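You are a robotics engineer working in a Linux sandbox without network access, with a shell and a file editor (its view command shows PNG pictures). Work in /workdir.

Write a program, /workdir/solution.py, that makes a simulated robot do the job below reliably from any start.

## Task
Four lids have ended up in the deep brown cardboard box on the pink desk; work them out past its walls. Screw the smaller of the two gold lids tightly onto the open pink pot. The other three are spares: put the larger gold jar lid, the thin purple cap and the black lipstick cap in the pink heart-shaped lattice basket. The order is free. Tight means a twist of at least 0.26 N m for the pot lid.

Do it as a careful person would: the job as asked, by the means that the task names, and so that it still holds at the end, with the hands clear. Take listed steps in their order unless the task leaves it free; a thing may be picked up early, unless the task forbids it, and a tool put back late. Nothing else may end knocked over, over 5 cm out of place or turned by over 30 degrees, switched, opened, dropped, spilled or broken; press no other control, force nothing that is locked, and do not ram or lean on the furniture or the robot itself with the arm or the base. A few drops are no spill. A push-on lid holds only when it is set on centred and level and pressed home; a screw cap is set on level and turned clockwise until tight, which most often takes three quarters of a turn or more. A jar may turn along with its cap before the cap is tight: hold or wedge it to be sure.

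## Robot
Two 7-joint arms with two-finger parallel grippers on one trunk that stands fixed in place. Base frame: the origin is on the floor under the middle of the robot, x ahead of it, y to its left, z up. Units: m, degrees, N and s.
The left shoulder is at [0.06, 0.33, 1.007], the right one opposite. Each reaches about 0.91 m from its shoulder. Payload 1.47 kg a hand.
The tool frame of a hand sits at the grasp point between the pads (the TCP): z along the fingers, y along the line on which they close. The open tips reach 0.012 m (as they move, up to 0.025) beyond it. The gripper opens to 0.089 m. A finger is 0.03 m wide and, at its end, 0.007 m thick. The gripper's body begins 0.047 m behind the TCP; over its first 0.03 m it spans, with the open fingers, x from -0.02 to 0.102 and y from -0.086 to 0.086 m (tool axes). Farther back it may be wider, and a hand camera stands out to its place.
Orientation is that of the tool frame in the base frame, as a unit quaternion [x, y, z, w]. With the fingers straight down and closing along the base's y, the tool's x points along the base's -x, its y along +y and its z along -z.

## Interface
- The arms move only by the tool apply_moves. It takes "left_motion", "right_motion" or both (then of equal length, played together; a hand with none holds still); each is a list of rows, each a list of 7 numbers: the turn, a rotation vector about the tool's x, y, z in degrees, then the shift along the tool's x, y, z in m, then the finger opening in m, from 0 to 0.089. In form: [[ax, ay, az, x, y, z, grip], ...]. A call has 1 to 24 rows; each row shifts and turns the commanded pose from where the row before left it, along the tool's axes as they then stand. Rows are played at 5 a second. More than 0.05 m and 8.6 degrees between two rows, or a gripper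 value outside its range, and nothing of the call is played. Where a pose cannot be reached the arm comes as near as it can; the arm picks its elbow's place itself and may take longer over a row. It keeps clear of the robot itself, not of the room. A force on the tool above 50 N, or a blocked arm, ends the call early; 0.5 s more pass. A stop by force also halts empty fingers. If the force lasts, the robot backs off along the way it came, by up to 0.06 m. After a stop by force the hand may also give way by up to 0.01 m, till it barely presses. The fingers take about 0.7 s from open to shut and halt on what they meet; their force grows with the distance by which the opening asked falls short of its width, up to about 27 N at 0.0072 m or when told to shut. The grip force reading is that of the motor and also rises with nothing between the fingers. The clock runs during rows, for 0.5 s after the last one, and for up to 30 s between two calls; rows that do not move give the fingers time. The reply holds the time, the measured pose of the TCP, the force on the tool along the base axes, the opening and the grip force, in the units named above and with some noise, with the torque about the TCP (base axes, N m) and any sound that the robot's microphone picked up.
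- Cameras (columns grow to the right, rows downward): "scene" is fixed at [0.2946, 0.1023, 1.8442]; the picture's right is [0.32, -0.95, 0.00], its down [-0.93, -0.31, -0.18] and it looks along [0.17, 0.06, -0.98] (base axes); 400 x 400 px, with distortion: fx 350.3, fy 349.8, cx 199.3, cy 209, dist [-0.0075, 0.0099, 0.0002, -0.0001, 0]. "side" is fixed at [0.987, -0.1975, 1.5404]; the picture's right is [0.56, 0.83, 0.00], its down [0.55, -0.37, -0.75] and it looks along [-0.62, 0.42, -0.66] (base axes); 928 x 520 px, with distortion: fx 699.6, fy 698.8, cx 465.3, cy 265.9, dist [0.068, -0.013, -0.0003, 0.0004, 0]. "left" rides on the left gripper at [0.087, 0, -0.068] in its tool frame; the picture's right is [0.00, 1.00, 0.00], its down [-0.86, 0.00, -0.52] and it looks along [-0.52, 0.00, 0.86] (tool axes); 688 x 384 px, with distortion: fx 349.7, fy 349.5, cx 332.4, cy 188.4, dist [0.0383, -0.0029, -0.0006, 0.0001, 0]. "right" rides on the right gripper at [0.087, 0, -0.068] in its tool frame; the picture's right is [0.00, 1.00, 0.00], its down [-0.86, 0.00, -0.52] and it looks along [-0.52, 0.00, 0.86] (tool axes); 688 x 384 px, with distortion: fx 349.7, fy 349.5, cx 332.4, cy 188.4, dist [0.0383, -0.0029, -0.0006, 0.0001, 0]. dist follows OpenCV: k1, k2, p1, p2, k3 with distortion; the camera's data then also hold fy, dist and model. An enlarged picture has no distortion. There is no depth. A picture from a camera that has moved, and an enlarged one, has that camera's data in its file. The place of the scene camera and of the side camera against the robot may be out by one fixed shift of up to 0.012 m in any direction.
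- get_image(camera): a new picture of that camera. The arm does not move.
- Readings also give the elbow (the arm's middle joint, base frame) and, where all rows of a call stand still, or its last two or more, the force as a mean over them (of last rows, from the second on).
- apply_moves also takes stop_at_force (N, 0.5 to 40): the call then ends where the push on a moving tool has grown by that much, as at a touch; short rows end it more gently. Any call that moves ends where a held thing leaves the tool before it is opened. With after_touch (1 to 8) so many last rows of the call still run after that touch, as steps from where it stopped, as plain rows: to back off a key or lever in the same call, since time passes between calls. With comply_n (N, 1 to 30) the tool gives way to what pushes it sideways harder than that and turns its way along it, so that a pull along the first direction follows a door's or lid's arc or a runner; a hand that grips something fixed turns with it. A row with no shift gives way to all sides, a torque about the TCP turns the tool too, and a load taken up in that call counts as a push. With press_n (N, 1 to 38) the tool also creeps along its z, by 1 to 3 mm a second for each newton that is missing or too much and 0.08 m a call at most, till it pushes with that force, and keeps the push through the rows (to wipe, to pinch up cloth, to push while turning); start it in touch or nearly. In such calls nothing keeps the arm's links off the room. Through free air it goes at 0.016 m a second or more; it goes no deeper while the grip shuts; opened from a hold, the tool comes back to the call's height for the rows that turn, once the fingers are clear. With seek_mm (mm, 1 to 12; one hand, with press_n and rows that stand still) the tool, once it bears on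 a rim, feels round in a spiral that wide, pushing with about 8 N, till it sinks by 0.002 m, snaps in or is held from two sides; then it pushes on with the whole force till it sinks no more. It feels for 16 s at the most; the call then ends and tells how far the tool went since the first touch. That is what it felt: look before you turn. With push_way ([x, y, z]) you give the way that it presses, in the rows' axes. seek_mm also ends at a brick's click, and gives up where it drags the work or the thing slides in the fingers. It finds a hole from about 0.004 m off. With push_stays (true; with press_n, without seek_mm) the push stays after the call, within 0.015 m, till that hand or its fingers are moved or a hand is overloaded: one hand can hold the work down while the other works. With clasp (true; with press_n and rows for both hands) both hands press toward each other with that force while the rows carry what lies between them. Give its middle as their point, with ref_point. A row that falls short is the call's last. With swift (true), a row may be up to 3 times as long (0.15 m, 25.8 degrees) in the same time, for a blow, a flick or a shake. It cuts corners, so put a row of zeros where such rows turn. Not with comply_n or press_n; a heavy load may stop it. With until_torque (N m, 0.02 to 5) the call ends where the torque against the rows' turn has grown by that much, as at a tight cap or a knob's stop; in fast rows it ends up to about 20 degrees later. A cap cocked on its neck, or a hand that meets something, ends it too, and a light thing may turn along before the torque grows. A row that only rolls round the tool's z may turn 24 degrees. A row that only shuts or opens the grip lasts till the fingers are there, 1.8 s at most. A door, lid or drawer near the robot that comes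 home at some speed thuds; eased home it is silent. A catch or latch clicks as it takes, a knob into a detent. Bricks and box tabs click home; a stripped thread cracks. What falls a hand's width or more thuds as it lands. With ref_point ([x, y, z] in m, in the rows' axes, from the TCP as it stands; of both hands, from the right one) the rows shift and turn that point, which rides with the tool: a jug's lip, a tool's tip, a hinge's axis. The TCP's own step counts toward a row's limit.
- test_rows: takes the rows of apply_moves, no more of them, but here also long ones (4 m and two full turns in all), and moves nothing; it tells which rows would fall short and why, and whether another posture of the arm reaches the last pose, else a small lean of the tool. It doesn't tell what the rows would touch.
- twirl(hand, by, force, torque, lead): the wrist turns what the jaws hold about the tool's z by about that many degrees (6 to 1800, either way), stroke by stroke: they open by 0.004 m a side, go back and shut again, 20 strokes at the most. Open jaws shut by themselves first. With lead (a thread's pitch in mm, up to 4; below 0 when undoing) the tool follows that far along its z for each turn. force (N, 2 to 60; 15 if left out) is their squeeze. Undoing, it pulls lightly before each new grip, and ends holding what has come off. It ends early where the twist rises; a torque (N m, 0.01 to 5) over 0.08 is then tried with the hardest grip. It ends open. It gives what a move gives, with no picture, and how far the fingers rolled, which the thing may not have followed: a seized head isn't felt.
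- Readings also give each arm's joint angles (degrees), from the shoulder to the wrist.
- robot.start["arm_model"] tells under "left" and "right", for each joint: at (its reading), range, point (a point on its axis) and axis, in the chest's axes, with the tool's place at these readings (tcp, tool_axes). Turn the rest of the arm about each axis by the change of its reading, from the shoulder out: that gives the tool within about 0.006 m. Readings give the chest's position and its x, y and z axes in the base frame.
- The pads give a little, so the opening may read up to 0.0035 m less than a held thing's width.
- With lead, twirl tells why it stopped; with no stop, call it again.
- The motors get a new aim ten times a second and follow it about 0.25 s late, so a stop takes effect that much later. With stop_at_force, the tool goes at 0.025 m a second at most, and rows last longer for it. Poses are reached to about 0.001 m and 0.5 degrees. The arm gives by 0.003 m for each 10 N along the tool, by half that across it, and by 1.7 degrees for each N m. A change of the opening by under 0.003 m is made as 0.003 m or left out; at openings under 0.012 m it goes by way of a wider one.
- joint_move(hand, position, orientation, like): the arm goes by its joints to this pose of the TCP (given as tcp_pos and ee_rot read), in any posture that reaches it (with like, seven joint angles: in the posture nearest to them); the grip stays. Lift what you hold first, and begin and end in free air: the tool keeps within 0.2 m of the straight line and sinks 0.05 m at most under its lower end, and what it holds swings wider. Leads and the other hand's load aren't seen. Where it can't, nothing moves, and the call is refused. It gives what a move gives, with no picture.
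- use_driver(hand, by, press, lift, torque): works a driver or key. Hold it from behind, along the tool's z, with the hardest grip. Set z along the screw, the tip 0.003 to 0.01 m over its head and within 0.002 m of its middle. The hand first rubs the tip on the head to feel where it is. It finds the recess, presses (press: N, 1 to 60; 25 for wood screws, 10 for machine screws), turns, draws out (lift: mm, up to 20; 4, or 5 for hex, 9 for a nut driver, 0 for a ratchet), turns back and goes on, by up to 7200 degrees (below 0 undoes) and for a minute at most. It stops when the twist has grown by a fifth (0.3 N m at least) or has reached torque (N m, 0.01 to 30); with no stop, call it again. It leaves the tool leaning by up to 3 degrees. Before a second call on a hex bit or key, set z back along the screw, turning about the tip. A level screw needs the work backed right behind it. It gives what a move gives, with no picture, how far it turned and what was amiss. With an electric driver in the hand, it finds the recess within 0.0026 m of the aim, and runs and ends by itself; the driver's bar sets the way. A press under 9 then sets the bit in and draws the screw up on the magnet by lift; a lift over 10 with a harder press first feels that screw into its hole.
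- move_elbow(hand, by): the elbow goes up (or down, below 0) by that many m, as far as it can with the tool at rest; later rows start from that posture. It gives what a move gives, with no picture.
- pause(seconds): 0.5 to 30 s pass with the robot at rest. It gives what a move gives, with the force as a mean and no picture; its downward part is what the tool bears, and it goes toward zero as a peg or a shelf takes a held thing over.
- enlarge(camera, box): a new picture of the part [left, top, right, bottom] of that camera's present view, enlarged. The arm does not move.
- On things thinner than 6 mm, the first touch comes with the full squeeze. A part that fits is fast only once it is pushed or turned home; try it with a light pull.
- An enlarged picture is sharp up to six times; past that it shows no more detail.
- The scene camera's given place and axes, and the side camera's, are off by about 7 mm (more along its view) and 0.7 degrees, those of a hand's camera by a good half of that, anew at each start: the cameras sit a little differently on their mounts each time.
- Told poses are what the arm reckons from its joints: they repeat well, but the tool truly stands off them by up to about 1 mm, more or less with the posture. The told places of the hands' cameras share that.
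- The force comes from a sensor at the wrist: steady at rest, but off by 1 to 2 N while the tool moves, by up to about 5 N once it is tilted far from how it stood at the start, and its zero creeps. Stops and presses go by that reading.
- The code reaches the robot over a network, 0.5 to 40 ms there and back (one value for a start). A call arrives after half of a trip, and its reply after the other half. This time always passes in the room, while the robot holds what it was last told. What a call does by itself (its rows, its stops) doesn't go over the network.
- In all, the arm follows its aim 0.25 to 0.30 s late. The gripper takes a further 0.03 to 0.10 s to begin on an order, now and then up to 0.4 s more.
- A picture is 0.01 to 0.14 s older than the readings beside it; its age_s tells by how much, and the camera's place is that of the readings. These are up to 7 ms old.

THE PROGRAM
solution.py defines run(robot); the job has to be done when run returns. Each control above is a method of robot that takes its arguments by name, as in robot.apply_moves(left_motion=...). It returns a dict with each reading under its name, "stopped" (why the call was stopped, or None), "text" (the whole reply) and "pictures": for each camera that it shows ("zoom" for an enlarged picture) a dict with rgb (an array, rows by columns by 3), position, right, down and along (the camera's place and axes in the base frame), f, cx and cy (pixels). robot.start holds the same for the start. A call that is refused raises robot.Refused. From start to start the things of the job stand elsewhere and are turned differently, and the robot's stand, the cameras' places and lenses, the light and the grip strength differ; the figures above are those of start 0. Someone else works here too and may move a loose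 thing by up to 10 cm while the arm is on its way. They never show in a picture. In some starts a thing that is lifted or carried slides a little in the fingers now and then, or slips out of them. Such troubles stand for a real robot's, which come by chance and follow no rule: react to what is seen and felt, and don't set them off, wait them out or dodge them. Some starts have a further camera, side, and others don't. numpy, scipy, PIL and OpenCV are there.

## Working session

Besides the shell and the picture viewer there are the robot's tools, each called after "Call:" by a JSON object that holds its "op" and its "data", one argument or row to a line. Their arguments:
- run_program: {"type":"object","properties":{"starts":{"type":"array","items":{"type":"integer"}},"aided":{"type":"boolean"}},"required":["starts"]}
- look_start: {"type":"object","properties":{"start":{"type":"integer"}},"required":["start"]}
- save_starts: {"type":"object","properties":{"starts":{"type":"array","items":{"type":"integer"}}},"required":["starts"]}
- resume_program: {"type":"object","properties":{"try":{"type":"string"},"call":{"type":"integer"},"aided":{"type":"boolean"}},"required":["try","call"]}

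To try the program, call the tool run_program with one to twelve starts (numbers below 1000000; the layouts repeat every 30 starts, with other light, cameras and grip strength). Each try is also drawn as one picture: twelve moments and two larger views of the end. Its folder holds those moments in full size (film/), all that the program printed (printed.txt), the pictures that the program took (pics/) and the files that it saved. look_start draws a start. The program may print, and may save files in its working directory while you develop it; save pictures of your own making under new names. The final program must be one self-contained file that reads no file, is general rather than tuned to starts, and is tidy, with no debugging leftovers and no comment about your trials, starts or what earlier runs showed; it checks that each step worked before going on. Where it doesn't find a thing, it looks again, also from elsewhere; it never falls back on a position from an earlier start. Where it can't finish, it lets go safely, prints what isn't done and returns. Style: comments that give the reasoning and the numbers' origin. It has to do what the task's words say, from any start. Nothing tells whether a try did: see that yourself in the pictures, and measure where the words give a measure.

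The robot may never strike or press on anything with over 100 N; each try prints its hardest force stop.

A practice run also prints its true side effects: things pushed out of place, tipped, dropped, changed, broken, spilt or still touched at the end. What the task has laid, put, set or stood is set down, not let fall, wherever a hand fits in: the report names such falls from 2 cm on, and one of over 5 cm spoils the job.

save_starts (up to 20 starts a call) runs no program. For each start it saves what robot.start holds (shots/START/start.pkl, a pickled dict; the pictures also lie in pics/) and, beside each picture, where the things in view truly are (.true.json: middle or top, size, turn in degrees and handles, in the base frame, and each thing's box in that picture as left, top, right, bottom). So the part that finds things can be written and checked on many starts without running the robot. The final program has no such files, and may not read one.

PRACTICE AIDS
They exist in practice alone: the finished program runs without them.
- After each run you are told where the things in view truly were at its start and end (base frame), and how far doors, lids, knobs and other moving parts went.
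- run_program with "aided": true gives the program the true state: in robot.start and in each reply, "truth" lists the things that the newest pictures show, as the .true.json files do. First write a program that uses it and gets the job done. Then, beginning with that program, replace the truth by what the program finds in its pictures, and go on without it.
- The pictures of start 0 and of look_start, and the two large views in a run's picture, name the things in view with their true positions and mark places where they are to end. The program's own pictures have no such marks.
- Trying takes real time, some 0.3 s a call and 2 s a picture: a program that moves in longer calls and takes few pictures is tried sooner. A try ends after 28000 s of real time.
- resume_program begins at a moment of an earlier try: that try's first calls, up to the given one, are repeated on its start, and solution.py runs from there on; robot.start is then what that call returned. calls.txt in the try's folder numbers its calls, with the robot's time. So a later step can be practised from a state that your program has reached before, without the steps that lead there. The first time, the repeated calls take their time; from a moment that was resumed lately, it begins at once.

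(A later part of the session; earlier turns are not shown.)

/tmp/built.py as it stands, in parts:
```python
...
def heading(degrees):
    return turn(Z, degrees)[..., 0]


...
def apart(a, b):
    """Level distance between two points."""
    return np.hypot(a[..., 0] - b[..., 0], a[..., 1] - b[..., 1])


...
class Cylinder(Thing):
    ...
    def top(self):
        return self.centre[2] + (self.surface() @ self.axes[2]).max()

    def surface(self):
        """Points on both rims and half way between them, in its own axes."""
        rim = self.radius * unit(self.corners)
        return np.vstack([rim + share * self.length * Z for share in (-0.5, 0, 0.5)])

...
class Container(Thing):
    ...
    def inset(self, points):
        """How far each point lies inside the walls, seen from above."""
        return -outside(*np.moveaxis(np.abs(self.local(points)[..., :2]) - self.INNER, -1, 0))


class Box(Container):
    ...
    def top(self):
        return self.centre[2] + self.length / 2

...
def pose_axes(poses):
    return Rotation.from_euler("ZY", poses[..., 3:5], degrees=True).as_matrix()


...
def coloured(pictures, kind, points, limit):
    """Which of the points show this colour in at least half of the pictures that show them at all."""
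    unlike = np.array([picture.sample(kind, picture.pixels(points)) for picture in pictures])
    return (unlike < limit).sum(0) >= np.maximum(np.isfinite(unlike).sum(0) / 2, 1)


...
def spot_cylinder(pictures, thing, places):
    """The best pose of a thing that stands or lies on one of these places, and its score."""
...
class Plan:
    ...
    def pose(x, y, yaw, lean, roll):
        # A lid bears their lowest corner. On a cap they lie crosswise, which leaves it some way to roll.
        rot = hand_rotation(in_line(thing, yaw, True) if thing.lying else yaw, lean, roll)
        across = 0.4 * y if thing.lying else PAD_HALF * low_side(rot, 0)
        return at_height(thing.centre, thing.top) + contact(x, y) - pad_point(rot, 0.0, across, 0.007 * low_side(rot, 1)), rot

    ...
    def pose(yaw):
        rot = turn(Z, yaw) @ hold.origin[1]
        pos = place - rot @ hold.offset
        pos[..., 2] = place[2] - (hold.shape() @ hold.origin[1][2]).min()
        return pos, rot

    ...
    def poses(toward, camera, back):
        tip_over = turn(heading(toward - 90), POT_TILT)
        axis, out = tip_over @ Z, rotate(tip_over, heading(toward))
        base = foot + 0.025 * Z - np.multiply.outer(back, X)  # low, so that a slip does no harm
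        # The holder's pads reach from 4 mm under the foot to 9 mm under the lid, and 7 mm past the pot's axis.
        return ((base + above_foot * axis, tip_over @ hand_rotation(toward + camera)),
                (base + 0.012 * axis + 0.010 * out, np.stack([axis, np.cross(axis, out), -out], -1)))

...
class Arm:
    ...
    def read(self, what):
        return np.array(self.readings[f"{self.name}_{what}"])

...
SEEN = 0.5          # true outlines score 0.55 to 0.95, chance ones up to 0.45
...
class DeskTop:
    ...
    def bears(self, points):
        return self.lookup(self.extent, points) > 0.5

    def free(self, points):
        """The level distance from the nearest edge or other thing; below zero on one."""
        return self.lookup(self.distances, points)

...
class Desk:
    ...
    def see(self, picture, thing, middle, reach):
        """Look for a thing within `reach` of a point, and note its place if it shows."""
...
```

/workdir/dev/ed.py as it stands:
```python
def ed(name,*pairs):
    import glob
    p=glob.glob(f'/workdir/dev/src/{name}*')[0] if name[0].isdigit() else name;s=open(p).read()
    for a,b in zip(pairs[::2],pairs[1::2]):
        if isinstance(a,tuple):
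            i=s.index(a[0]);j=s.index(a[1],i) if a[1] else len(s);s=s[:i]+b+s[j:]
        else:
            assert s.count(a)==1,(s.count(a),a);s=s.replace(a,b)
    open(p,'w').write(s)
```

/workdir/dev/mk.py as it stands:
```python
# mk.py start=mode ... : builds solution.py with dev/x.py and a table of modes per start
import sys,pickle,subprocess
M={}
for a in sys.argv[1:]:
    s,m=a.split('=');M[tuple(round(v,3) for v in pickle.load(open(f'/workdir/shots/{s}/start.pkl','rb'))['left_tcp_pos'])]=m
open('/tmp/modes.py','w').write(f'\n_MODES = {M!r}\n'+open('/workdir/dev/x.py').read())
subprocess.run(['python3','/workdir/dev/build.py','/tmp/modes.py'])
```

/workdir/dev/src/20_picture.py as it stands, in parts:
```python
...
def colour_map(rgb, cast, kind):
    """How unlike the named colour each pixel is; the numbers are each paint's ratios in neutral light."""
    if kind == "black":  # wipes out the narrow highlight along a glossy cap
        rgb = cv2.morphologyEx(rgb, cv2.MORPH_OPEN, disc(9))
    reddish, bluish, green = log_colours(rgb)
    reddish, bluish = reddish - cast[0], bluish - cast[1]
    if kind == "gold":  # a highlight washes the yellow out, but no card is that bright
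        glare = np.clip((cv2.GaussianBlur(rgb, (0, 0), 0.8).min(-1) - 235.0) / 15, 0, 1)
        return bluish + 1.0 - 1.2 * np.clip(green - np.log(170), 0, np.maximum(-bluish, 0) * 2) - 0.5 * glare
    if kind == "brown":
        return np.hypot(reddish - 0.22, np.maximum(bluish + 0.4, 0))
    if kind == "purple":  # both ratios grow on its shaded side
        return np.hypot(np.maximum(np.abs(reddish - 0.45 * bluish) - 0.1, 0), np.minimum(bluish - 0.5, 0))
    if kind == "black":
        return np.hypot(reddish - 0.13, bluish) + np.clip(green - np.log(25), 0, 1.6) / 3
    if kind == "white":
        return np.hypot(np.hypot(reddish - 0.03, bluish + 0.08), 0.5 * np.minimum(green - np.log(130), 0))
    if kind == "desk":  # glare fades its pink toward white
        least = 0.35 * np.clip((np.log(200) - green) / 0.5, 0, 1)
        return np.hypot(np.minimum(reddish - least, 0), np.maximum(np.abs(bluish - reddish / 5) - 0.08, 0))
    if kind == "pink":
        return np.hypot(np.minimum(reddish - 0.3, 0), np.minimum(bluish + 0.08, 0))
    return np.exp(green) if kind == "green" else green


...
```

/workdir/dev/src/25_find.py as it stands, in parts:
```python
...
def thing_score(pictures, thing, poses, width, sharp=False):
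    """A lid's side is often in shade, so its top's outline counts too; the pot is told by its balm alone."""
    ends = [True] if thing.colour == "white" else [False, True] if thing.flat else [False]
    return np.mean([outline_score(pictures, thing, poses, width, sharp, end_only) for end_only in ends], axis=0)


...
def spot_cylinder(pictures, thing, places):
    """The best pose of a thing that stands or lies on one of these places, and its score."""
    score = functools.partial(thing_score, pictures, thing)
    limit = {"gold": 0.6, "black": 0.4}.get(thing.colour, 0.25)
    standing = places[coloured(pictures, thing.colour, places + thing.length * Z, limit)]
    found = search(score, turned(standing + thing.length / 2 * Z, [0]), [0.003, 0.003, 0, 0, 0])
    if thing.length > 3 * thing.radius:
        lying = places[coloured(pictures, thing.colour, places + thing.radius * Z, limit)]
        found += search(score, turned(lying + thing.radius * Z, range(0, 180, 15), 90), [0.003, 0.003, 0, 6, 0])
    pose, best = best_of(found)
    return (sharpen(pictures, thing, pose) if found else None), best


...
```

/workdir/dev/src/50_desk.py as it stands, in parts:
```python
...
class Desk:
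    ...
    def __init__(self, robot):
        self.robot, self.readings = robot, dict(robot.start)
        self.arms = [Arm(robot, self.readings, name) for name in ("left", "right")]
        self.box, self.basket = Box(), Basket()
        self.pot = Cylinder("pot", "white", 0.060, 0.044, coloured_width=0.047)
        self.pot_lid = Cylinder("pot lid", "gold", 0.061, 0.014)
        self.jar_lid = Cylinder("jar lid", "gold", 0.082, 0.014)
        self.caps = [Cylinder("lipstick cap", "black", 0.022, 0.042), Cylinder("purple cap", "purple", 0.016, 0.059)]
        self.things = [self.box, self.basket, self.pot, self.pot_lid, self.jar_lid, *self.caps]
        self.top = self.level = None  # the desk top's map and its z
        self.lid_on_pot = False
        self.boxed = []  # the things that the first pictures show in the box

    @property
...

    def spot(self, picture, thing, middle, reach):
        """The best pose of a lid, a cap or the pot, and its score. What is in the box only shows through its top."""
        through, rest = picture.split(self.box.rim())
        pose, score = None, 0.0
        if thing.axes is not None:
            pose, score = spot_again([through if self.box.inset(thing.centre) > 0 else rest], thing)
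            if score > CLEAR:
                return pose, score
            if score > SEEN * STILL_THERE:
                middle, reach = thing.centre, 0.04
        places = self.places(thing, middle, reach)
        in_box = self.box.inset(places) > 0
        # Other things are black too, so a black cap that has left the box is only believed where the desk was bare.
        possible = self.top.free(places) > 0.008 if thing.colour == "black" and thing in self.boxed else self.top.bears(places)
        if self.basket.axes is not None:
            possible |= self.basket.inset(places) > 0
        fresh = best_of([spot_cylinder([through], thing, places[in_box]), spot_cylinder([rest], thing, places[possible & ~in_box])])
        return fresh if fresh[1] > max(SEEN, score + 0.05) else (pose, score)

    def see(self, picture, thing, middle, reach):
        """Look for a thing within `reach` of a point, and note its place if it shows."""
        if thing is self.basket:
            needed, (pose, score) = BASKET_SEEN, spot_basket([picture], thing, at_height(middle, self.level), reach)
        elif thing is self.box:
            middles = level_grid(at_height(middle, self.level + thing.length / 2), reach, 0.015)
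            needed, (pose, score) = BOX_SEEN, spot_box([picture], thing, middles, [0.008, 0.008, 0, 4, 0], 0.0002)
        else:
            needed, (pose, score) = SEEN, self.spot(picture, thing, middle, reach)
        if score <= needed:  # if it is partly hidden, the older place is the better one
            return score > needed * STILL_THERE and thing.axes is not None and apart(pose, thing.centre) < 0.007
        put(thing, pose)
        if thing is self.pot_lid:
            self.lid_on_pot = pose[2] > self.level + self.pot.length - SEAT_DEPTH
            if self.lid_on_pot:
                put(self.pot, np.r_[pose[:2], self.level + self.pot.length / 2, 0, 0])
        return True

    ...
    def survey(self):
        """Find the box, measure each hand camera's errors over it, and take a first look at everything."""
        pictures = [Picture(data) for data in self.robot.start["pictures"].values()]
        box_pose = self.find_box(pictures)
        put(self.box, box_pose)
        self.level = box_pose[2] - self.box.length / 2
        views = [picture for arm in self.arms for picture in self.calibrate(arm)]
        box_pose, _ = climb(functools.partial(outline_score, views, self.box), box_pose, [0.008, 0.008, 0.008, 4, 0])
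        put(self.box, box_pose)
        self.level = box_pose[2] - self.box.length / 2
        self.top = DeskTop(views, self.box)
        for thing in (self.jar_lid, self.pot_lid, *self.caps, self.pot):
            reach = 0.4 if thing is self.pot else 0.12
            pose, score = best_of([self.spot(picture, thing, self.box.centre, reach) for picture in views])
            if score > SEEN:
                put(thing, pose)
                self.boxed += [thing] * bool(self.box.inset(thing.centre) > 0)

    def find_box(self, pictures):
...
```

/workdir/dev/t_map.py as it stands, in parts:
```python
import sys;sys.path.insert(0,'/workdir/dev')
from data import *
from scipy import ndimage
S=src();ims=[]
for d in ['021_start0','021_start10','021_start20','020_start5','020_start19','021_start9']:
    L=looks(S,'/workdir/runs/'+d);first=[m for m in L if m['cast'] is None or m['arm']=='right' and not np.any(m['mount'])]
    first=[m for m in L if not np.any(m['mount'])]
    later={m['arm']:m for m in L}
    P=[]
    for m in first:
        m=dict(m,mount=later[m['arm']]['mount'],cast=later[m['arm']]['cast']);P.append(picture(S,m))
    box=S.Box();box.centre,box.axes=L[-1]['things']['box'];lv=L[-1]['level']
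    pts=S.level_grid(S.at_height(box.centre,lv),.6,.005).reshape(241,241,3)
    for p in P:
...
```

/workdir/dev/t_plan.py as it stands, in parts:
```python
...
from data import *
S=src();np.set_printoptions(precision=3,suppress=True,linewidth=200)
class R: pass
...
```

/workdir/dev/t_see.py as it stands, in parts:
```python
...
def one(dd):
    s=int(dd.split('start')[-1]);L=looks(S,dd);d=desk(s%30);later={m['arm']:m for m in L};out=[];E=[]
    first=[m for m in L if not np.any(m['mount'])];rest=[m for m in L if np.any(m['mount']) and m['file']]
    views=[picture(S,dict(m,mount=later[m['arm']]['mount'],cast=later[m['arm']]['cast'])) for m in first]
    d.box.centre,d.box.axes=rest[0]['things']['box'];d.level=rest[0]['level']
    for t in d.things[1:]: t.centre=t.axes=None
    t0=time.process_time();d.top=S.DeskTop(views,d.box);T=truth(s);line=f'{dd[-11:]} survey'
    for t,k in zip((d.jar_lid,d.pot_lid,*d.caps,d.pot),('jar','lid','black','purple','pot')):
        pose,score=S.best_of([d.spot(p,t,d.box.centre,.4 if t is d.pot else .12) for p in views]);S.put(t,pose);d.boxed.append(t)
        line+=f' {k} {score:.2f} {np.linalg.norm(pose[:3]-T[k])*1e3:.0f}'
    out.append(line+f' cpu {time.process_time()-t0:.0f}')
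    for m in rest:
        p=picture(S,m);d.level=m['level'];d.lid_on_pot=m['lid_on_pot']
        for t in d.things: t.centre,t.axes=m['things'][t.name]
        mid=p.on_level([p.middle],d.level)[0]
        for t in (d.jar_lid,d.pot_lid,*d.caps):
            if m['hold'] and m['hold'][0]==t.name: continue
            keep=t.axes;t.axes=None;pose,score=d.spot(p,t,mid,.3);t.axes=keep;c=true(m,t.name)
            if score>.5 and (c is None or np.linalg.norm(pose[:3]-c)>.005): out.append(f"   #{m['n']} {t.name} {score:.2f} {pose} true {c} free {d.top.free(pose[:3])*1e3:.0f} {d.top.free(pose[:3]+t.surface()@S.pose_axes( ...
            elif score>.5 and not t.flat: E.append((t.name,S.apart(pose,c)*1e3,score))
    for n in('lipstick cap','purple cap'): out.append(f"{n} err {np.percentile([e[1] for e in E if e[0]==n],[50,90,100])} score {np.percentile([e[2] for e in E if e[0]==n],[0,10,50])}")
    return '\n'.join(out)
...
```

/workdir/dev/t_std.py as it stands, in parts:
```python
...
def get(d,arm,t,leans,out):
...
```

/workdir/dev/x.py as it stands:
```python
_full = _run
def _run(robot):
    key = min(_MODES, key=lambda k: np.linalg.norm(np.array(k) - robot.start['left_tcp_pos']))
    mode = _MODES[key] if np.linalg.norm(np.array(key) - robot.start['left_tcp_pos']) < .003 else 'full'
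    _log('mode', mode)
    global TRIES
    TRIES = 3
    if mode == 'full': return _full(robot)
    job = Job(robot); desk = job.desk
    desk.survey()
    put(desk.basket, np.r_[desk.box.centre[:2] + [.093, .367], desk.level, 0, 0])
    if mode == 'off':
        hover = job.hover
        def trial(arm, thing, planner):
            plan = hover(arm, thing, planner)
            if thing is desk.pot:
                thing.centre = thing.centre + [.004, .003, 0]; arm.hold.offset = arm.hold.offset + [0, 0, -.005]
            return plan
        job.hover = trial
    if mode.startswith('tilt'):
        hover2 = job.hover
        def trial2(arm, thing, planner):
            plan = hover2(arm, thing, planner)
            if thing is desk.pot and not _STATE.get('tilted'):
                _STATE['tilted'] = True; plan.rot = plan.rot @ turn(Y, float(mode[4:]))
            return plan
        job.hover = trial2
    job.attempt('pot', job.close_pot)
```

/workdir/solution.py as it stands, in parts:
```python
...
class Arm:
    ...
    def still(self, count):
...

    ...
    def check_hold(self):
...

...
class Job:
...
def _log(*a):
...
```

View /workdir/dev/m.png

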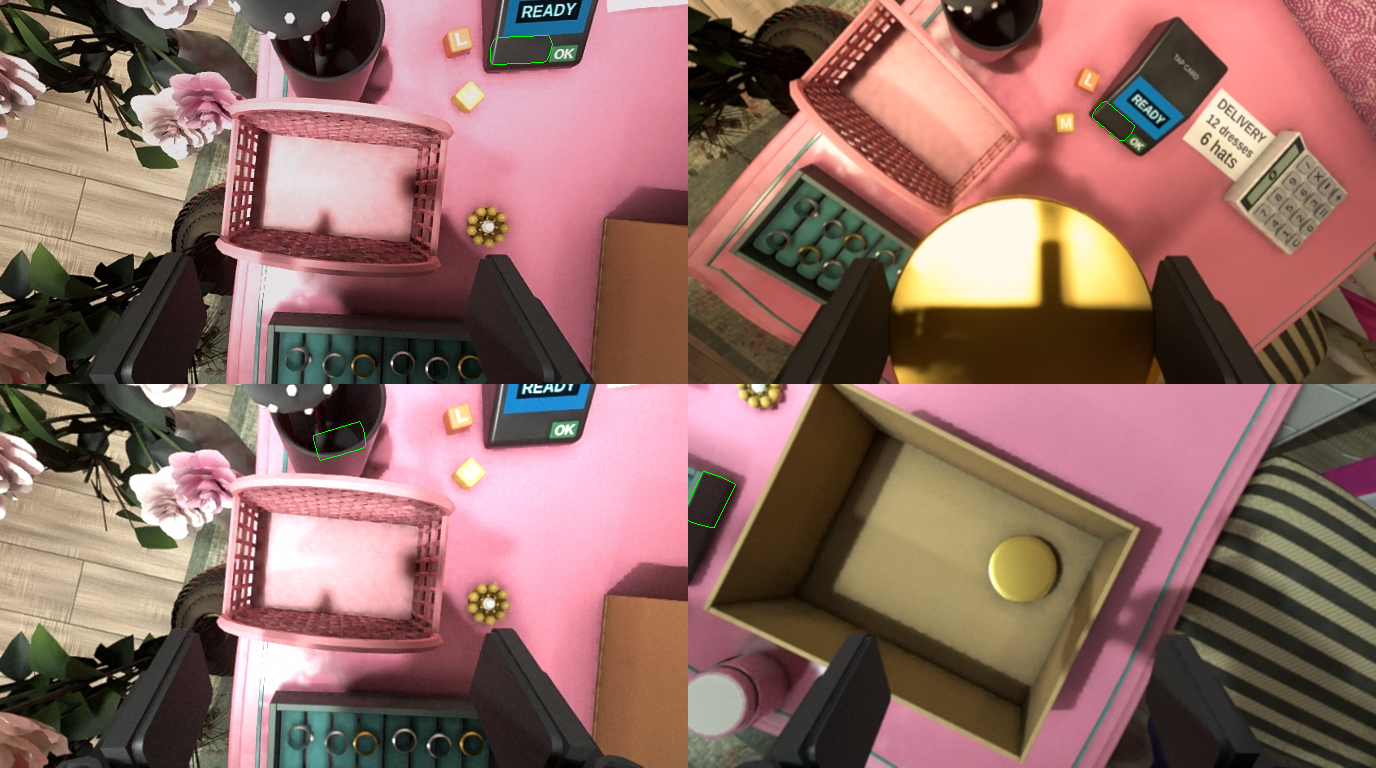

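```bash
cd /workdir/dev; python3 - <<'EOF'
import sys;sys.path.insert(0,'/workdir/dev')
from ed import ed
ed('25','''    """A lid's side is often in shade, so its top's outline counts too; the pot is told by its balm alone."""
    ends = [True] if thing.colour == "white" else [False, True] if thing.flat else [False]
''','''    """A glossy side mirrors the floor, so the top's outline counts too; the pot is told by its balm alone."""
    ends = [True] if thing.colour == "white" else [False] if thing.colour == "purple" or poses[0, 4] > 60 else [False, True]
''','{"gold": 0.6, "black": 0.4}.get(thing.colour, 0.25)','0.6 if thing.colour in ("gold", "black") else 0.25')
ed('50',('        in_box = self.box.inset(places) > 0','    def see('),'''        fresh = spot_cylinder([through], thing, places[self.box.inset(places) > 0])
        places = places[(self.box.inset(places) < 0) & self.top.bears(places)]
        while fresh[1] <= SEEN:
            fresh = spot_cylinder([rest], thing, places)
            if fresh[1] <= SEEN or not self.patch_of_other(picture, thing, fresh[0][:3]):
                break
            places, fresh = places[apart(places, fresh[0]) > 0.04], (None, 0.0)
        return fresh if fresh[1] > max(SEEN, score + 0.05) else (pose, score)

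''','''    def spot(self''','''    def patch_of_other(self, picture, thing, place):
        """Other things have black patches too, but not with the desk or the box all round them."""
        if thing.colour != "black" or self.basket.axes is not None and self.basket.inset(place) > 0:
            return False
        ring = place + np.multiply.outer([0.03, 0.038, 0.046], heading(np.arange(0, 360, 10)))
        return (coloured([picture], "desk", ring, 0.08) | coloured([picture], "brown", ring, 0.2)).mean() < 0.85

    def spot(self''','''        self.boxed = []  # the things that the first pictures show in the box
''','','''                self.boxed += [thing] * bool(self.box.inset(thing.centre) > 0)
''','')
s=open('t_see.py').read().replace(";d.boxed.append(t)","").replace(''' free {d.top.free(pose[:3])*1e3:.0f} {d.top.free(pose[:3]+t.surface()@S.pose_axes(pose).T).min()*1e3:.0f} ring {ring(p,t,pose):.2f}''',''' err {99 if c is None else np.linalg.norm(pose[:3]-c)*1e3:.0f}''')
open('t_see.py','w').write(s)
EOF
time OMP_NUM_THREADS=1 python3 t_see.py '021_start0' '021_start10' '021_start20' '021_start9' '020_start19' '020_start5' | sed 's/true \[[^]]*\]//; s/  */ /g' | grep -v "pot lid.*None\|purple cap 0" | cut -c1-130
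```

```text
/021_start0 survey jar 0.72 1 lid 0.80 1 black 0.88 1 purple 0.99 1 pot 0.74 1 cpu 6
 #55 lipstick cap 0.68 [ 0.773 0.394 0.785 108.75 90. ] err 444 slope 19
 #115 lipstick cap 0.60 [ 0.559 -0.058 0.79 78.75 90. ] err 23 slope 43
lipstick cap err [1.023 2.58 4.098] score [0.581 0.59 0.71 ]
purple cap err [0.937 1.698 4.42 ] score [0.87 0.898 0.979]
021_start10 survey jar 0.81 1 lid 0.82 3 black 0.90 1 purple 0.99 1 pot 0.77 1 cpu 5
 #94 lipstick cap 0.59 [ 0.674 -0.124 0.79 151.125 90. ] err 58 slope 25
 #133 jar lid 0.77 [0.643 0.093 0.782 0. 0. ] err 27 slope 17
 #136 jar lid 0.64 [0.651 0.097 0.782 0. 0. ] err 26 slope 2
 #136 lipstick cap 0.65 [ 0.687 -0.194 0.79 99. 90. ] err 17 slope 42
 #142 jar lid 0.64 [0.65 0.097 0.782 0. 0. ] err 26 slope 1
 #142 lipstick cap 0.67 [ 0.687 -0.196 0.79 99. 90. ] err 19 slope 43
 #173 jar lid 0.66 [0.657 0.108 0.782 0. 0. ] err 29 slope 28
 #201 jar lid 0.74 [0.647 0.118 0.782 0. 0. ] err 34 slope 38
 #204 jar lid 0.53 [0.638 0.156 0.782 0. 0. ] err 67 slope 65
 #211 jar lid 0.75 [0.646 0.118 0.782 0. 0. ] err 34 slope 38
 #231 jar lid 0.67 [0.657 0.108 0.782 0. 0. ] err 29 slope 29
 #249 jar lid 0.68 [0.657 0.108 0.782 0. 0. ] err 29 slope 29
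 #314 jar lid 0.56 [ 0.534 -0.185 0.782 0. 0. ] err 305 slope 28
lipstick cap err [0.549 1.064 1.582] score [0.568 0.617 0.751]
purple cap err [1.098 2.761 4.854] score [0.636 0.795 0.935]
021_start20 survey jar 0.79 2 lid 0.80 2 black 0.86 2 purple 0.99 2 pot 0.78 2 cpu 5
lipstick cap err [1.36 1.995 2.153] score [0.662 0.686 0.782]
purple cap err [2.562 2.594 2.601] score [0.911 0.925 0.977]
/021_start9 survey jar 0.76 2 lid 0.78 3 black 0.89 2 purple 0.99 2 pot 0.77 3 cpu 5
 #53 lipstick cap 0.52 [ 0.472 0.024 0.788 157.5 90. ] err 18 slope 43
lipstick cap err [1.249 1.461 1.513] score [0.652 0.675 0.765]
purple cap err [0.972 1.286 1.364] score [0.986 0.986 0.988]
020_start19 survey jar 0.77 3 lid 0.76 3 black 0.88 3 purple 0.99 3 pot 0.74 3 cpu 5
 #82 lipstick cap 0.64 [ 0.823 0.393 0.783 111.75 90. ] err 443 slope 20
 #101 lipstick cap 0.55 [ 0.57 0.086 0.79 126.375 90. ] err 68 slope 28
lipstick cap err [0.849 1.398 2.679] score [0.501 0.569 0.726]
purple cap err [1.06 1.831 2.908] score [0.857 0.869 0.967]
/020_start5 survey jar 0.75 1 lid 0.81 1 black 0.88 1 purple 0.99 2 pot 0.80 2 cpu 5
 #75 lipstick cap 0.52 [ 0.564 -0.015 0.79 147.75 90. ] err 69 slope 31
lipstick cap err [1.627 2.18 2.207] score [0.601 0.623 0.726]
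purple cap err [1.7 2.145 2.188] score [0.888 0.912 0.973]
real	1m0.128s
user	1m48.007s
sys	0m7.189s
```

```bash
cd /workdir/dev; python3 - <<'EOF'
import sys;sys.path.insert(0,'/workdir/dev')
from ed import ed
ed('20','''    if kind == "desk":  # glare fades its pink toward white
''','''    if kind == "desk":  # glare fades its pink toward white; no shadow on it is as dark as its image in black gloss
''','''        return np.hypot(np.minimum(reddish - least, 0), np.maximum(np.abs(bluish - reddish / 5) - 0.08, 0))
''','''        off_hue = np.hypot(np.minimum(reddish - least, 0), np.maximum(np.abs(bluish - reddish / 5) - 0.08, 0))
        return off_hue + np.maximum(np.log(45) - green, 0)
''')
ed('/workdir/dev/x.py',"""    if mode == 'full': return _full(robot)
""","""    if mode.startswith('drop'):
        TRIES = 6
        rng = np.random.default_rng(int(robot.start['left_tcp_pos'][0] * 1e4) + int(mode[8:] or 0))
        budget = dict(zip(('jar lid', 'lipstick cap', 'purple cap', 'pot lid'), map(int, mode[4:8])))
        play, go = Arm.play, Job.go
        def dropping(arm, rows, **options):
            if _STATE.get('going') and arm.hold and len(rows) > 6 and budget[arm.hold.thing.name] > 0:
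                budget[arm.hold.thing.name] -= 1
                k = int((len(rows) - 3) * (rng.uniform(0, .4) if rng.random() < .7 else rng.uniform(.4, .85)))
                _log('> DROP', arm.hold.thing.name, k, len(rows)); w = min(arm.hold.width + .008, .089)
                rows = rows[:k] + [r[:6] + [w] for r in rows[k:k + 2]] + [[0] * 6 + [w]] * 2 + arm.still(5)
                rows = rows
                for first in range(0, len(rows), 24): arm.readings.update(arm.robot.apply_moves(**{arm.name + '_motion': rows[first:first + 24]}))
                return arm.check_hold()
            return play(arm, rows, **options)
        def going(job, *a, **k):
            _STATE['going'] = True
            try: return go(job, *a, **k)
            finally: _STATE['going'] = False
        Arm.play, Job.go = dropping, going
        Job.run_down = Job.tighten = lambda *a: None
        return _full(robot)
    if mode == 'full': return _full(robot)
""")
EOF
python3 t_map.py >/dev/null; OMP_NUM_THREADS=1 python3 t_std.py | cut -c1-200 | sed 's/slide[^l]*l\[/l[/' | grep -v potl; cd ..; python3 dev/mk.py 3=drop0220 7=drop1111 13=drop0220; python3 -m pyflakes solution.py 2>/dev/null | head; python3 -c "import solution"
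```

```text
0 jar  l[202.  30.   0.] r10 s0 stow[359.   0.  11.] r3.0 s0 J173 low13 tilt32
0 lips l[171.  -0.   0.] r12 s0 stow[359.  -2.  -2.] r3.9 s0 J178 low0 tilt3
0 purp l[196.   0.   0.] r12 s0 stow[351.   2.   1.] r4.5 s0 J170 low0 tilt2
3 jar  l[202.  30.   0.] r10 s0 stow[359.   0.  11.] r3.0 s0 J172 low13 tilt32
3 lips l[199.  -0.   0.] r12 s0 stow[358.  -2.  -3.] r3.5 s0 J176 low0 tilt3
3 purp l[203.   0.   0.] r12 s0 stow[360.   1.  -0.] r3.7 s0 J178 low0 tilt1
5 jar  l[202.  30.   0.] r10 s0 stow[357.   2.  12.] r2.7 s0 J180 low16 tilt30
5 lips l[194.   0.   0.] r12 s0 stow[353.  -5.  -3.] r3.9 s0 J180 low0 tilt6
5 purp l[183.   0.   0.] r12 s0 stow[352.   3.  -7.] r3.1 s0 J179 low0 tilt7
6 jar  l[202.  30.   0.] r10 s0 stow[354.   4.  12.] r2.3 s0 J177 low16 tilt29
6 lips l[202.  -0.   0.] r12 s0 stow[348.  -1.  -8.] r4.2 s0 J175 low0 tilt8
6 purp l[193.   0.   0.] r12 s0 stow[352.  -8.  -3.] r3.3 s0 J180 low2 tilt8
1 jar  l[202.  30.   0.] r10 s0 stow[359.  -0.  12.] r2.9 s0 J177 low16 tilt33
1 lips l[189.  -0.   0.] r12 s0 stow[353.  -5.  -3.] r3.6 s0 J175 low0 tilt6
1 purp l[203.   0.   0.] r12 s0 stow[355.  -0.  -0.] r3.2 s0 J178 low0 tilt0
2 jar  l[202.  30.   0.] r10 s0 stow[ 0. -0.  6.] r3.1 s0 J178 low10 tilt31
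2 lips l[157.   0.   0.] r12 s0 stow[354.  -8.  -3.] r3.1 s0 J177 low0 tilt8
2 purp l[163.  -0.   0.] r12 s0 stow[350.   2.  -5.] r5.6 s0 J173 low0 tilt5
14 jar  l[202.  30.   0.] r10 s0 stow[359.   1.  10.] r3.0 s0 J173 low14 tilt31
14 lips l[185.  -0.   0.] r12 s0 stow[ 2. -2. -3.] r3.3 s0 J180 low0 tilt3
14 purp l[188.  -0.   0.] r12 s0 stow[356.   1.  -1.] r3.1 s0 J174 low0 tilt2
10 jar  slide[112.   0.   0.] r12 [ -5. -27.] r[212.  12.   0.] r11 s0 down [ 0.573 -0.025] l[181.  32.   0.] r12 s0 stow[356. -18. -11.] r-1.4 s0 J185 low0 tilt5
10 lips r[175.  -0.   0.] r12 s0 down [ 0.565 -0.03 ] l[246. -16.   0.] r12 s0 stow[353. -18.  -2.] r3.5 s0 J181 low18 tilt3
10 purp r[170.   0.   0.] r12 s0 down [ 0.565 -0.03 ] l[ 99. -16.   0.] r12 s0 stow[345. -17.  -1.] r2.9 s3 J179 low9 tilt2
1772 lines
```

View /workdir/dev/m.png

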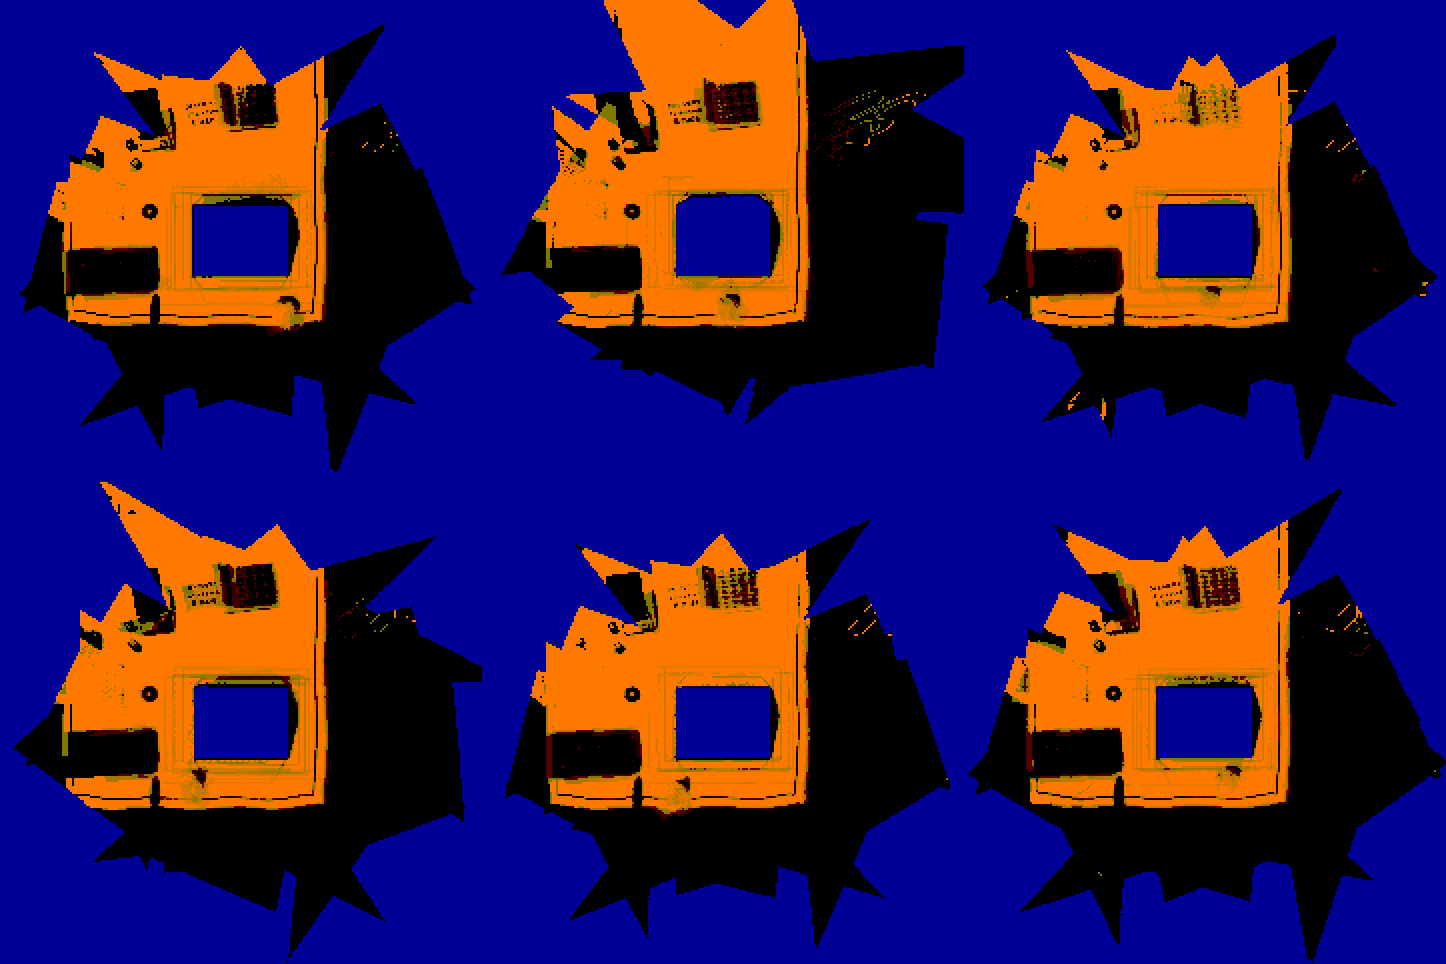

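```bash
cd /workdir; wc -l solution.py dev/src/*.py; cat dev/x.py; tail -5 solution.py; ls
```

```text
  1772 solution.py
    14 dev/src/00_head.py
    68 dev/src/10_geometry.py
   165 dev/src/15_shapes.py
   163 dev/src/20_picture.py
   169 dev/src/25_find.py
   256 dev/src/30_plan.py
   201 dev/src/40_arm.py
   244 dev/src/50_desk.py
   338 dev/src/60_job.py
  3390 total
_full = _run
def _run(robot):
    key = min(_MODES, key=lambda k: np.linalg.norm(np.array(k) - robot.start['left_tcp_pos']))
    mode = _MODES[key] if np.linalg.norm(np.array(key) - robot.start['left_tcp_pos']) < .003 else 'full'
    _log('mode', mode)
    global TRIES
    TRIES = 3
    if mode.startswith('drop'):
        TRIES = 6
        rng = np.random.default_rng(int(robot.start['left_tcp_pos'][0] * 1e4) + int(mode[8:] or 0))
        budget = dict(zip(('jar lid', 'lipstick cap', 'purple cap', 'pot lid'), map(int, mode[4:8])))
        play, go = Arm.play, Job.go
        def dropping(arm, rows, **options):
            if _STATE.get('going') and arm.hold and len(rows) > 6 and budget[arm.hold.thing.name] > 0:
                budget[arm.hold.thing.name] -= 1
                k = int((len(rows) - 3) * (rng.uniform(0, .4) if rng.random() < .7 else rng.uniform(.4, .85)))
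                _log('> DROP', arm.hold.thing.name, k, len(rows)); w = min(arm.hold.width + .008, .089)
                rows = rows[:k] + [r[:6] + [w] for r in rows[k:k + 2]] + [[0] * 6 + [w]] * 2 + arm.still(5)
                rows = rows
                for first in range(0, len(rows), 24): arm.readings.update(arm.robot.apply_moves(**{arm.name + '_motion': rows[first:first + 24]}))
                return arm.check_hold()
            return play(arm, rows, **options)
        def going(job, *a, **k):
            _STATE['going'] = True
            try: return go(job, *a, **k)
            finally: _STATE['going'] = False
        Arm.play, Job.go = dropping, going
        Job.run_down = Job.tighten = lambda *a: None
        return _full(robot)
    if mode == 'full': return _full(robot)
    job = Job(robot); desk = job.desk
    desk.survey()
    put(desk.basket, np.r_[desk.box.centre[:2] + [.093, .367], desk.level, 0, 0])
    if mode == 'off':
        hover = job.hover
        def trial(arm, thing, planner):
            plan = hover(arm, thing, planner)
            if thing is desk.pot:
                thing.centre = thing.centre + [.004, .003, 0]; arm.hold.offset = arm.hold.offset + [0, 0, -.005]
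            return plan
        job.hover = trial
    if mode.startswith('tilt'):
        hover2 = job.hover
        def trial2(arm, thing, planner):
            plan = hover2(arm, thing, planner)
            if thing is desk.pot and not _STATE.get('tilted'):
                _STATE['tilted'] = True; plan.rot = plan.rot @ turn(Y, float(mode[4:]))
            return plan
        job.hover = trial2
    job.attempt('pot', job.close_pot)
            if thing is desk.pot and not _STATE.get('tilted'):
                _STATE['tilted'] = True; plan.rot = plan.rot @ turn(Y, float(mode[4:]))
            return plan
        job.hover = trial2
    job.attempt('pot', job.close_pot)
dev
pics
runs
shots
solution.py
start0
```

```bash
cd /workdir; cat dev/src/00_head.py dev/src/10_geometry.py dev/src/15_shapes.py
```

```text
"""Take four lids out of a cardboard box: one is screwed onto its pot, three go into a basket."""

import contextlib
import copy
import functools
import itertools
from dataclasses import dataclass

import cv2
import numpy as np
from scipy import ndimage
from scipy.optimize import least_squares
from scipy.spatial.distance import cdist
from scipy.spatial.transform import Rotation
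# ---------------------------------------------------------------------------- geometry

X, Y, Z = np.eye(3)
FINGERS_DOWN = np.diag([-1.0, 1.0, -1.0])


def turn(axis, degrees):
    """The rotation about an axis; like most functions here it also works on whole arrays of values."""
    return Rotation.from_rotvec(np.asarray(degrees, float)[..., None] * axis, degrees=True).as_matrix()


def rotate(rot, v):
    return (rot @ v[..., None])[..., 0]


def unit(v):
    return v / np.linalg.norm(v, axis=-1, keepdims=True)


def bearing(v):
    return np.degrees(np.arctan2(v[..., 1], v[..., 0]))


def heading(degrees):
    return turn(Z, degrees)[..., 0]


def wrap(degrees):
    return (degrees + 180.0) % 360.0 - 180.0


def at_height(point, z):
    return np.array([point[0], point[1], z])


def apart(a, b):
    """Level distance between two points."""
    return np.hypot(a[..., 0] - b[..., 0], a[..., 1] - b[..., 1])


def hand_rotation(yaw, lean=0.0, roll=0.0):
    """At yaw 0 the hand's camera is on the robot's side; a lean above 0 raises the camera's side."""
    return turn(Z, yaw) @ FINGERS_DOWN @ turn(Y, lean) @ turn(X, roll)


def angle_between(rot_a, rot_b):
    return np.degrees(np.arccos(np.clip(((rot_a * rot_b).sum((-2, -1)) - 1) / 2, -1, 1)))


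def swing_between(rot_a, rot_b):
    """The shortest turn that brings one tool z onto the other, as a rotation vector."""
    axis = np.cross(rot_a[:, 2], rot_b[:, 2])
    return unit(axis + 1e-12) * np.arctan2(np.linalg.norm(axis), rot_a[:, 2] @ rot_b[:, 2])


def spin_between(rot_a, rot_b):
    """The turn round the tool's z that is left over after that swing, in degrees."""
    return bearing(rot_a.T @ Rotation.from_rotvec(-swing_between(rot_a, rot_b)).apply(rot_b[:, 0]))


def line(a, b, step):
    a, b = np.asarray(a, float), np.asarray(b, float)
    return np.linspace(a, b, int(np.linalg.norm(b - a) / step) + 2)


def level_grid(middle, reach, step):
    offsets = np.arange(-round(reach / step), round(reach / step) + 1) * step
    return middle + np.stack(np.meshgrid(offsets, offsets, [0.0]), -1).reshape(-1, 3)
# ---------------------------------------------------------------------------- the things and the hand


def outside(a, b):
    """Signed distance from a corner, given the signed distances from its two faces."""
    return np.hypot(np.maximum(a, 0), np.maximum(b, 0)) + np.minimum(np.maximum(a, b), 0)


class Thing:
    """Something of known shape. `centre` and `axes` (z along it) say where it was last seen, if at all.
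    Each kind has gap(points): the distance of each point from it, below zero inside it."""

    centre = axes = None

    def local(self, points):
        return (points - self.centre) @ self.axes


class Cylinder(Thing):
    """A lid, a cap or the pot. `corners` trace the outline by which it is found in a picture."""

    def __init__(self, name, colour, width, length, coloured_width=None):
        self.name, self.colour, self.width, self.radius, self.length = name, colour, width, width / 2, length
        self.corners = (coloured_width or width) / 2 * heading(np.arange(0, 360, 15))
        self.flat = length < self.radius

    @property
    def lying(self):
        return abs(self.axes[2, 2]) < 0.5

    @property
    def low(self):
        return self.flat or self.lying

    @property
    def top(self):
        return self.centre[2] + (self.surface() @ self.axes[2]).max()

    def surface(self):
        """Points on both rims and half way between them, in its own axes."""
        rim = self.radius * unit(self.corners)
        return np.vstack([rim + share * self.length * Z for share in (-0.5, 0, 0.5)])

    def gap(self, points):
        local = self.local(points)
        return outside(np.hypot(local[..., 0], local[..., 1]) - self.radius, np.abs(local[..., 2]) - self.length / 2)


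class Container(Thing):
    FLOOR = 0.004

    def inset(self, points):
        """How far each point lies inside the walls, seen from above."""
        return -outside(*np.moveaxis(np.abs(self.local(points)[..., :2]) - self.INNER, -1, 0))


class Box(Container):
    """The cardboard box: 0.18 x 0.24 x 0.09 m outside, of 4 mm card; `centre` is half way up."""

    name, colour, length = "box", "brown", 0.09
    INNER, WALL = np.array([0.086, 0.116]), 0.004
    corners = np.array([[1, 1, 0], [-1, 1, 0], [-1, -1, 0], [1, -1, 0]]) * [0.09, 0.12, 0]

    @property
    def top(self):
        return self.centre[2] + self.length / 2

    def rim(self):
        ends = self.centre + (np.sign(self.corners) * [*self.INNER, 0] + self.length / 2 * Z) @ self.axes.T
        return np.vstack([line(a, b, 0.02) for a, b in zip(ends, np.roll(ends, 1, axis=0))])

    def gap(self, points):
        return outside(np.abs(self.inset(points) + self.WALL / 2) - self.WALL / 2, points[..., 2] - self.top)


class Basket(Container):
    """The lattice basket, long along its own y; `centre` is the middle of its foot. Its end walls are
    low, and its long walls rise from their height in half an ellipse with a solid rim."""

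    name = "basket"
    INNER, WALL = np.array([0.042, 0.0725]), 0.007
    OUTER = np.array([0.049, 0.077])
    END_HEIGHT = 0.075
    ARCH_RISE = 0.056

    @property
    def top(self):
        return self.centre[2] + self.END_HEIGHT + self.ARCH_RISE

    def gap(self, points):
        x, y, z = np.moveaxis(self.local(points), -1, 0)
        x, y, rise = np.abs(x), np.abs(y), np.maximum(z - self.END_HEIGHT, 0)
        past_arch = (np.hypot(y / self.OUTER[1], rise / self.ARCH_RISE) - 1) * self.ARCH_RISE
        long_walls = outside(np.maximum(self.INNER[0] - x, x - self.OUTER[0]), past_arch)
        end_walls = outside(np.maximum(self.INNER[1] - y, y - self.OUTER[1]),
                            np.maximum(x - self.OUTER[0], z - self.END_HEIGHT))
        return np.minimum(long_walls, end_walls)

    def edges(self):
        """Points on the edges of its rims and of its floor, and the way each edge runs there."""
        angle = np.radians(np.linspace(15, 165, 21))
        arch = np.c_[0 * angle, self.OUTER[1] * np.cos(angle), self.END_HEIGHT + self.ARCH_RISE * np.sin(angle)]
        curves = []
        for x, y in (self.INNER, self.OUTER, -self.INNER, -self.OUTER):
            curves += [arch + [x, 0, 0], line([-0.036, y, self.END_HEIGHT], [0.036, y, self.END_HEIGHT], 0.008)]
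        for x, y in (self.INNER + 0.001, -self.INNER - 0.001):
            curves += [line([x, -0.06, self.FLOOR], [x, 0.06, self.FLOOR], 0.008),
                       line([-0.036, y, self.FLOOR], [0.036, y, self.FLOOR], 0.008)]
        return np.vstack(curves), unit(np.vstack([np.gradient(curve, axis=0) for curve in curves]))

    def lattice(self):
        """Points spread over its four walls."""
        return np.array([[x, y, z] for x in (-0.045, 0.045) for y in (-0.05, -0.017, 0.017, 0.05) for z in (0.02, 0.06, 0.1)]
                        + [[x, y, z] for x in (-0.02, 0.02) for y in (-0.075, 0.075) for z in (0.02, 0.055)])


class Walls:
    """A container as an obstacle to work at a place: all that lies beyond its walls from there counts as solid."""

    def __init__(self, container, place):
        self.container, self.top, self.inside = container, container.top, container.inset(place) > 0

    def gap(self, points):
        inset = self.container.inset(points)
        return outside(inset if self.inside else -inset - self.container.WALL, points[..., 2] - self.top)


FULL_OPENING = 0.089


def linkage(opening):
    """The fingers ride on 55 mm links hinged 35 mm beside the tool's axis, 91 mm behind the TCP.
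    Gives the links' angle and the tool z of the fingertips, which reach further as they shut."""
    angle = np.arccos((opening / 2 - 0.009) / 0.055)
    return angle, 0.055 * np.sin(angle) - 0.030


def slab(outline, half, across):
    """Points on an outline of (sideways, z) corners, drawn out by +-half along tool axis `across`."""
    edge = np.vstack([line(a, b, 0.006)[:-1] for a, b in zip(outline, outline[1:] + outline[:1])])
    return np.vstack([np.insert(edge, across, offset, axis=1) for offset in line(-half, half, 0.009)])


@functools.cache
def finger_shape(opening):
    """The finger on the tool's +y side with its link, as measured in the hand's own pictures."""
    angle, tip = linkage(opening)
    pad = opening / 2
    joint = (0.041 + 0.055 * np.cos(angle), tip - 0.058)
    knuckle = (0.035 + 0.056 * np.cos(angle - 0.445), 0.056 * np.sin(angle - 0.445) - 0.091)
    finger = [(pad, tip), (pad + 0.007, tip), (pad + 0.007, tip - 0.009), (pad + 0.0135, tip - 0.009),
              (pad + 0.016, tip - 0.045), joint, (pad, tip - 0.045)]
    return np.vstack([slab(finger, 0.016, 0), slab([joint, knuckle, (0.04, -0.094)], 0.007, 0)])


@functools.cache
def hand_shape(opening):
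    """Points on the whole hand in tool axes: fingers, body, camera, its stalk and the plug opposite."""
    finger = finger_shape(opening)
    body = [(-0.023, -0.047), (0.023, -0.047), (0.0375, -0.15), (-0.0375, -0.15)]
    camera = [(0.080, -0.078), (0.104, -0.064), (0.115, -0.085), (0.092, -0.098)]
    stalk = [(0.035, -0.115), (0.085, -0.086)]
    plug = [(-0.03, -0.081), (-0.059, -0.081), (-0.059, -0.118)]
    return np.vstack([finger, finger * [1, -1, 1], slab(body, 0.052, 1), slab(camera, 0.013, 1),
                      slab(stalk, 0.005, 1), slab(plug, 0.02, 1)])
```

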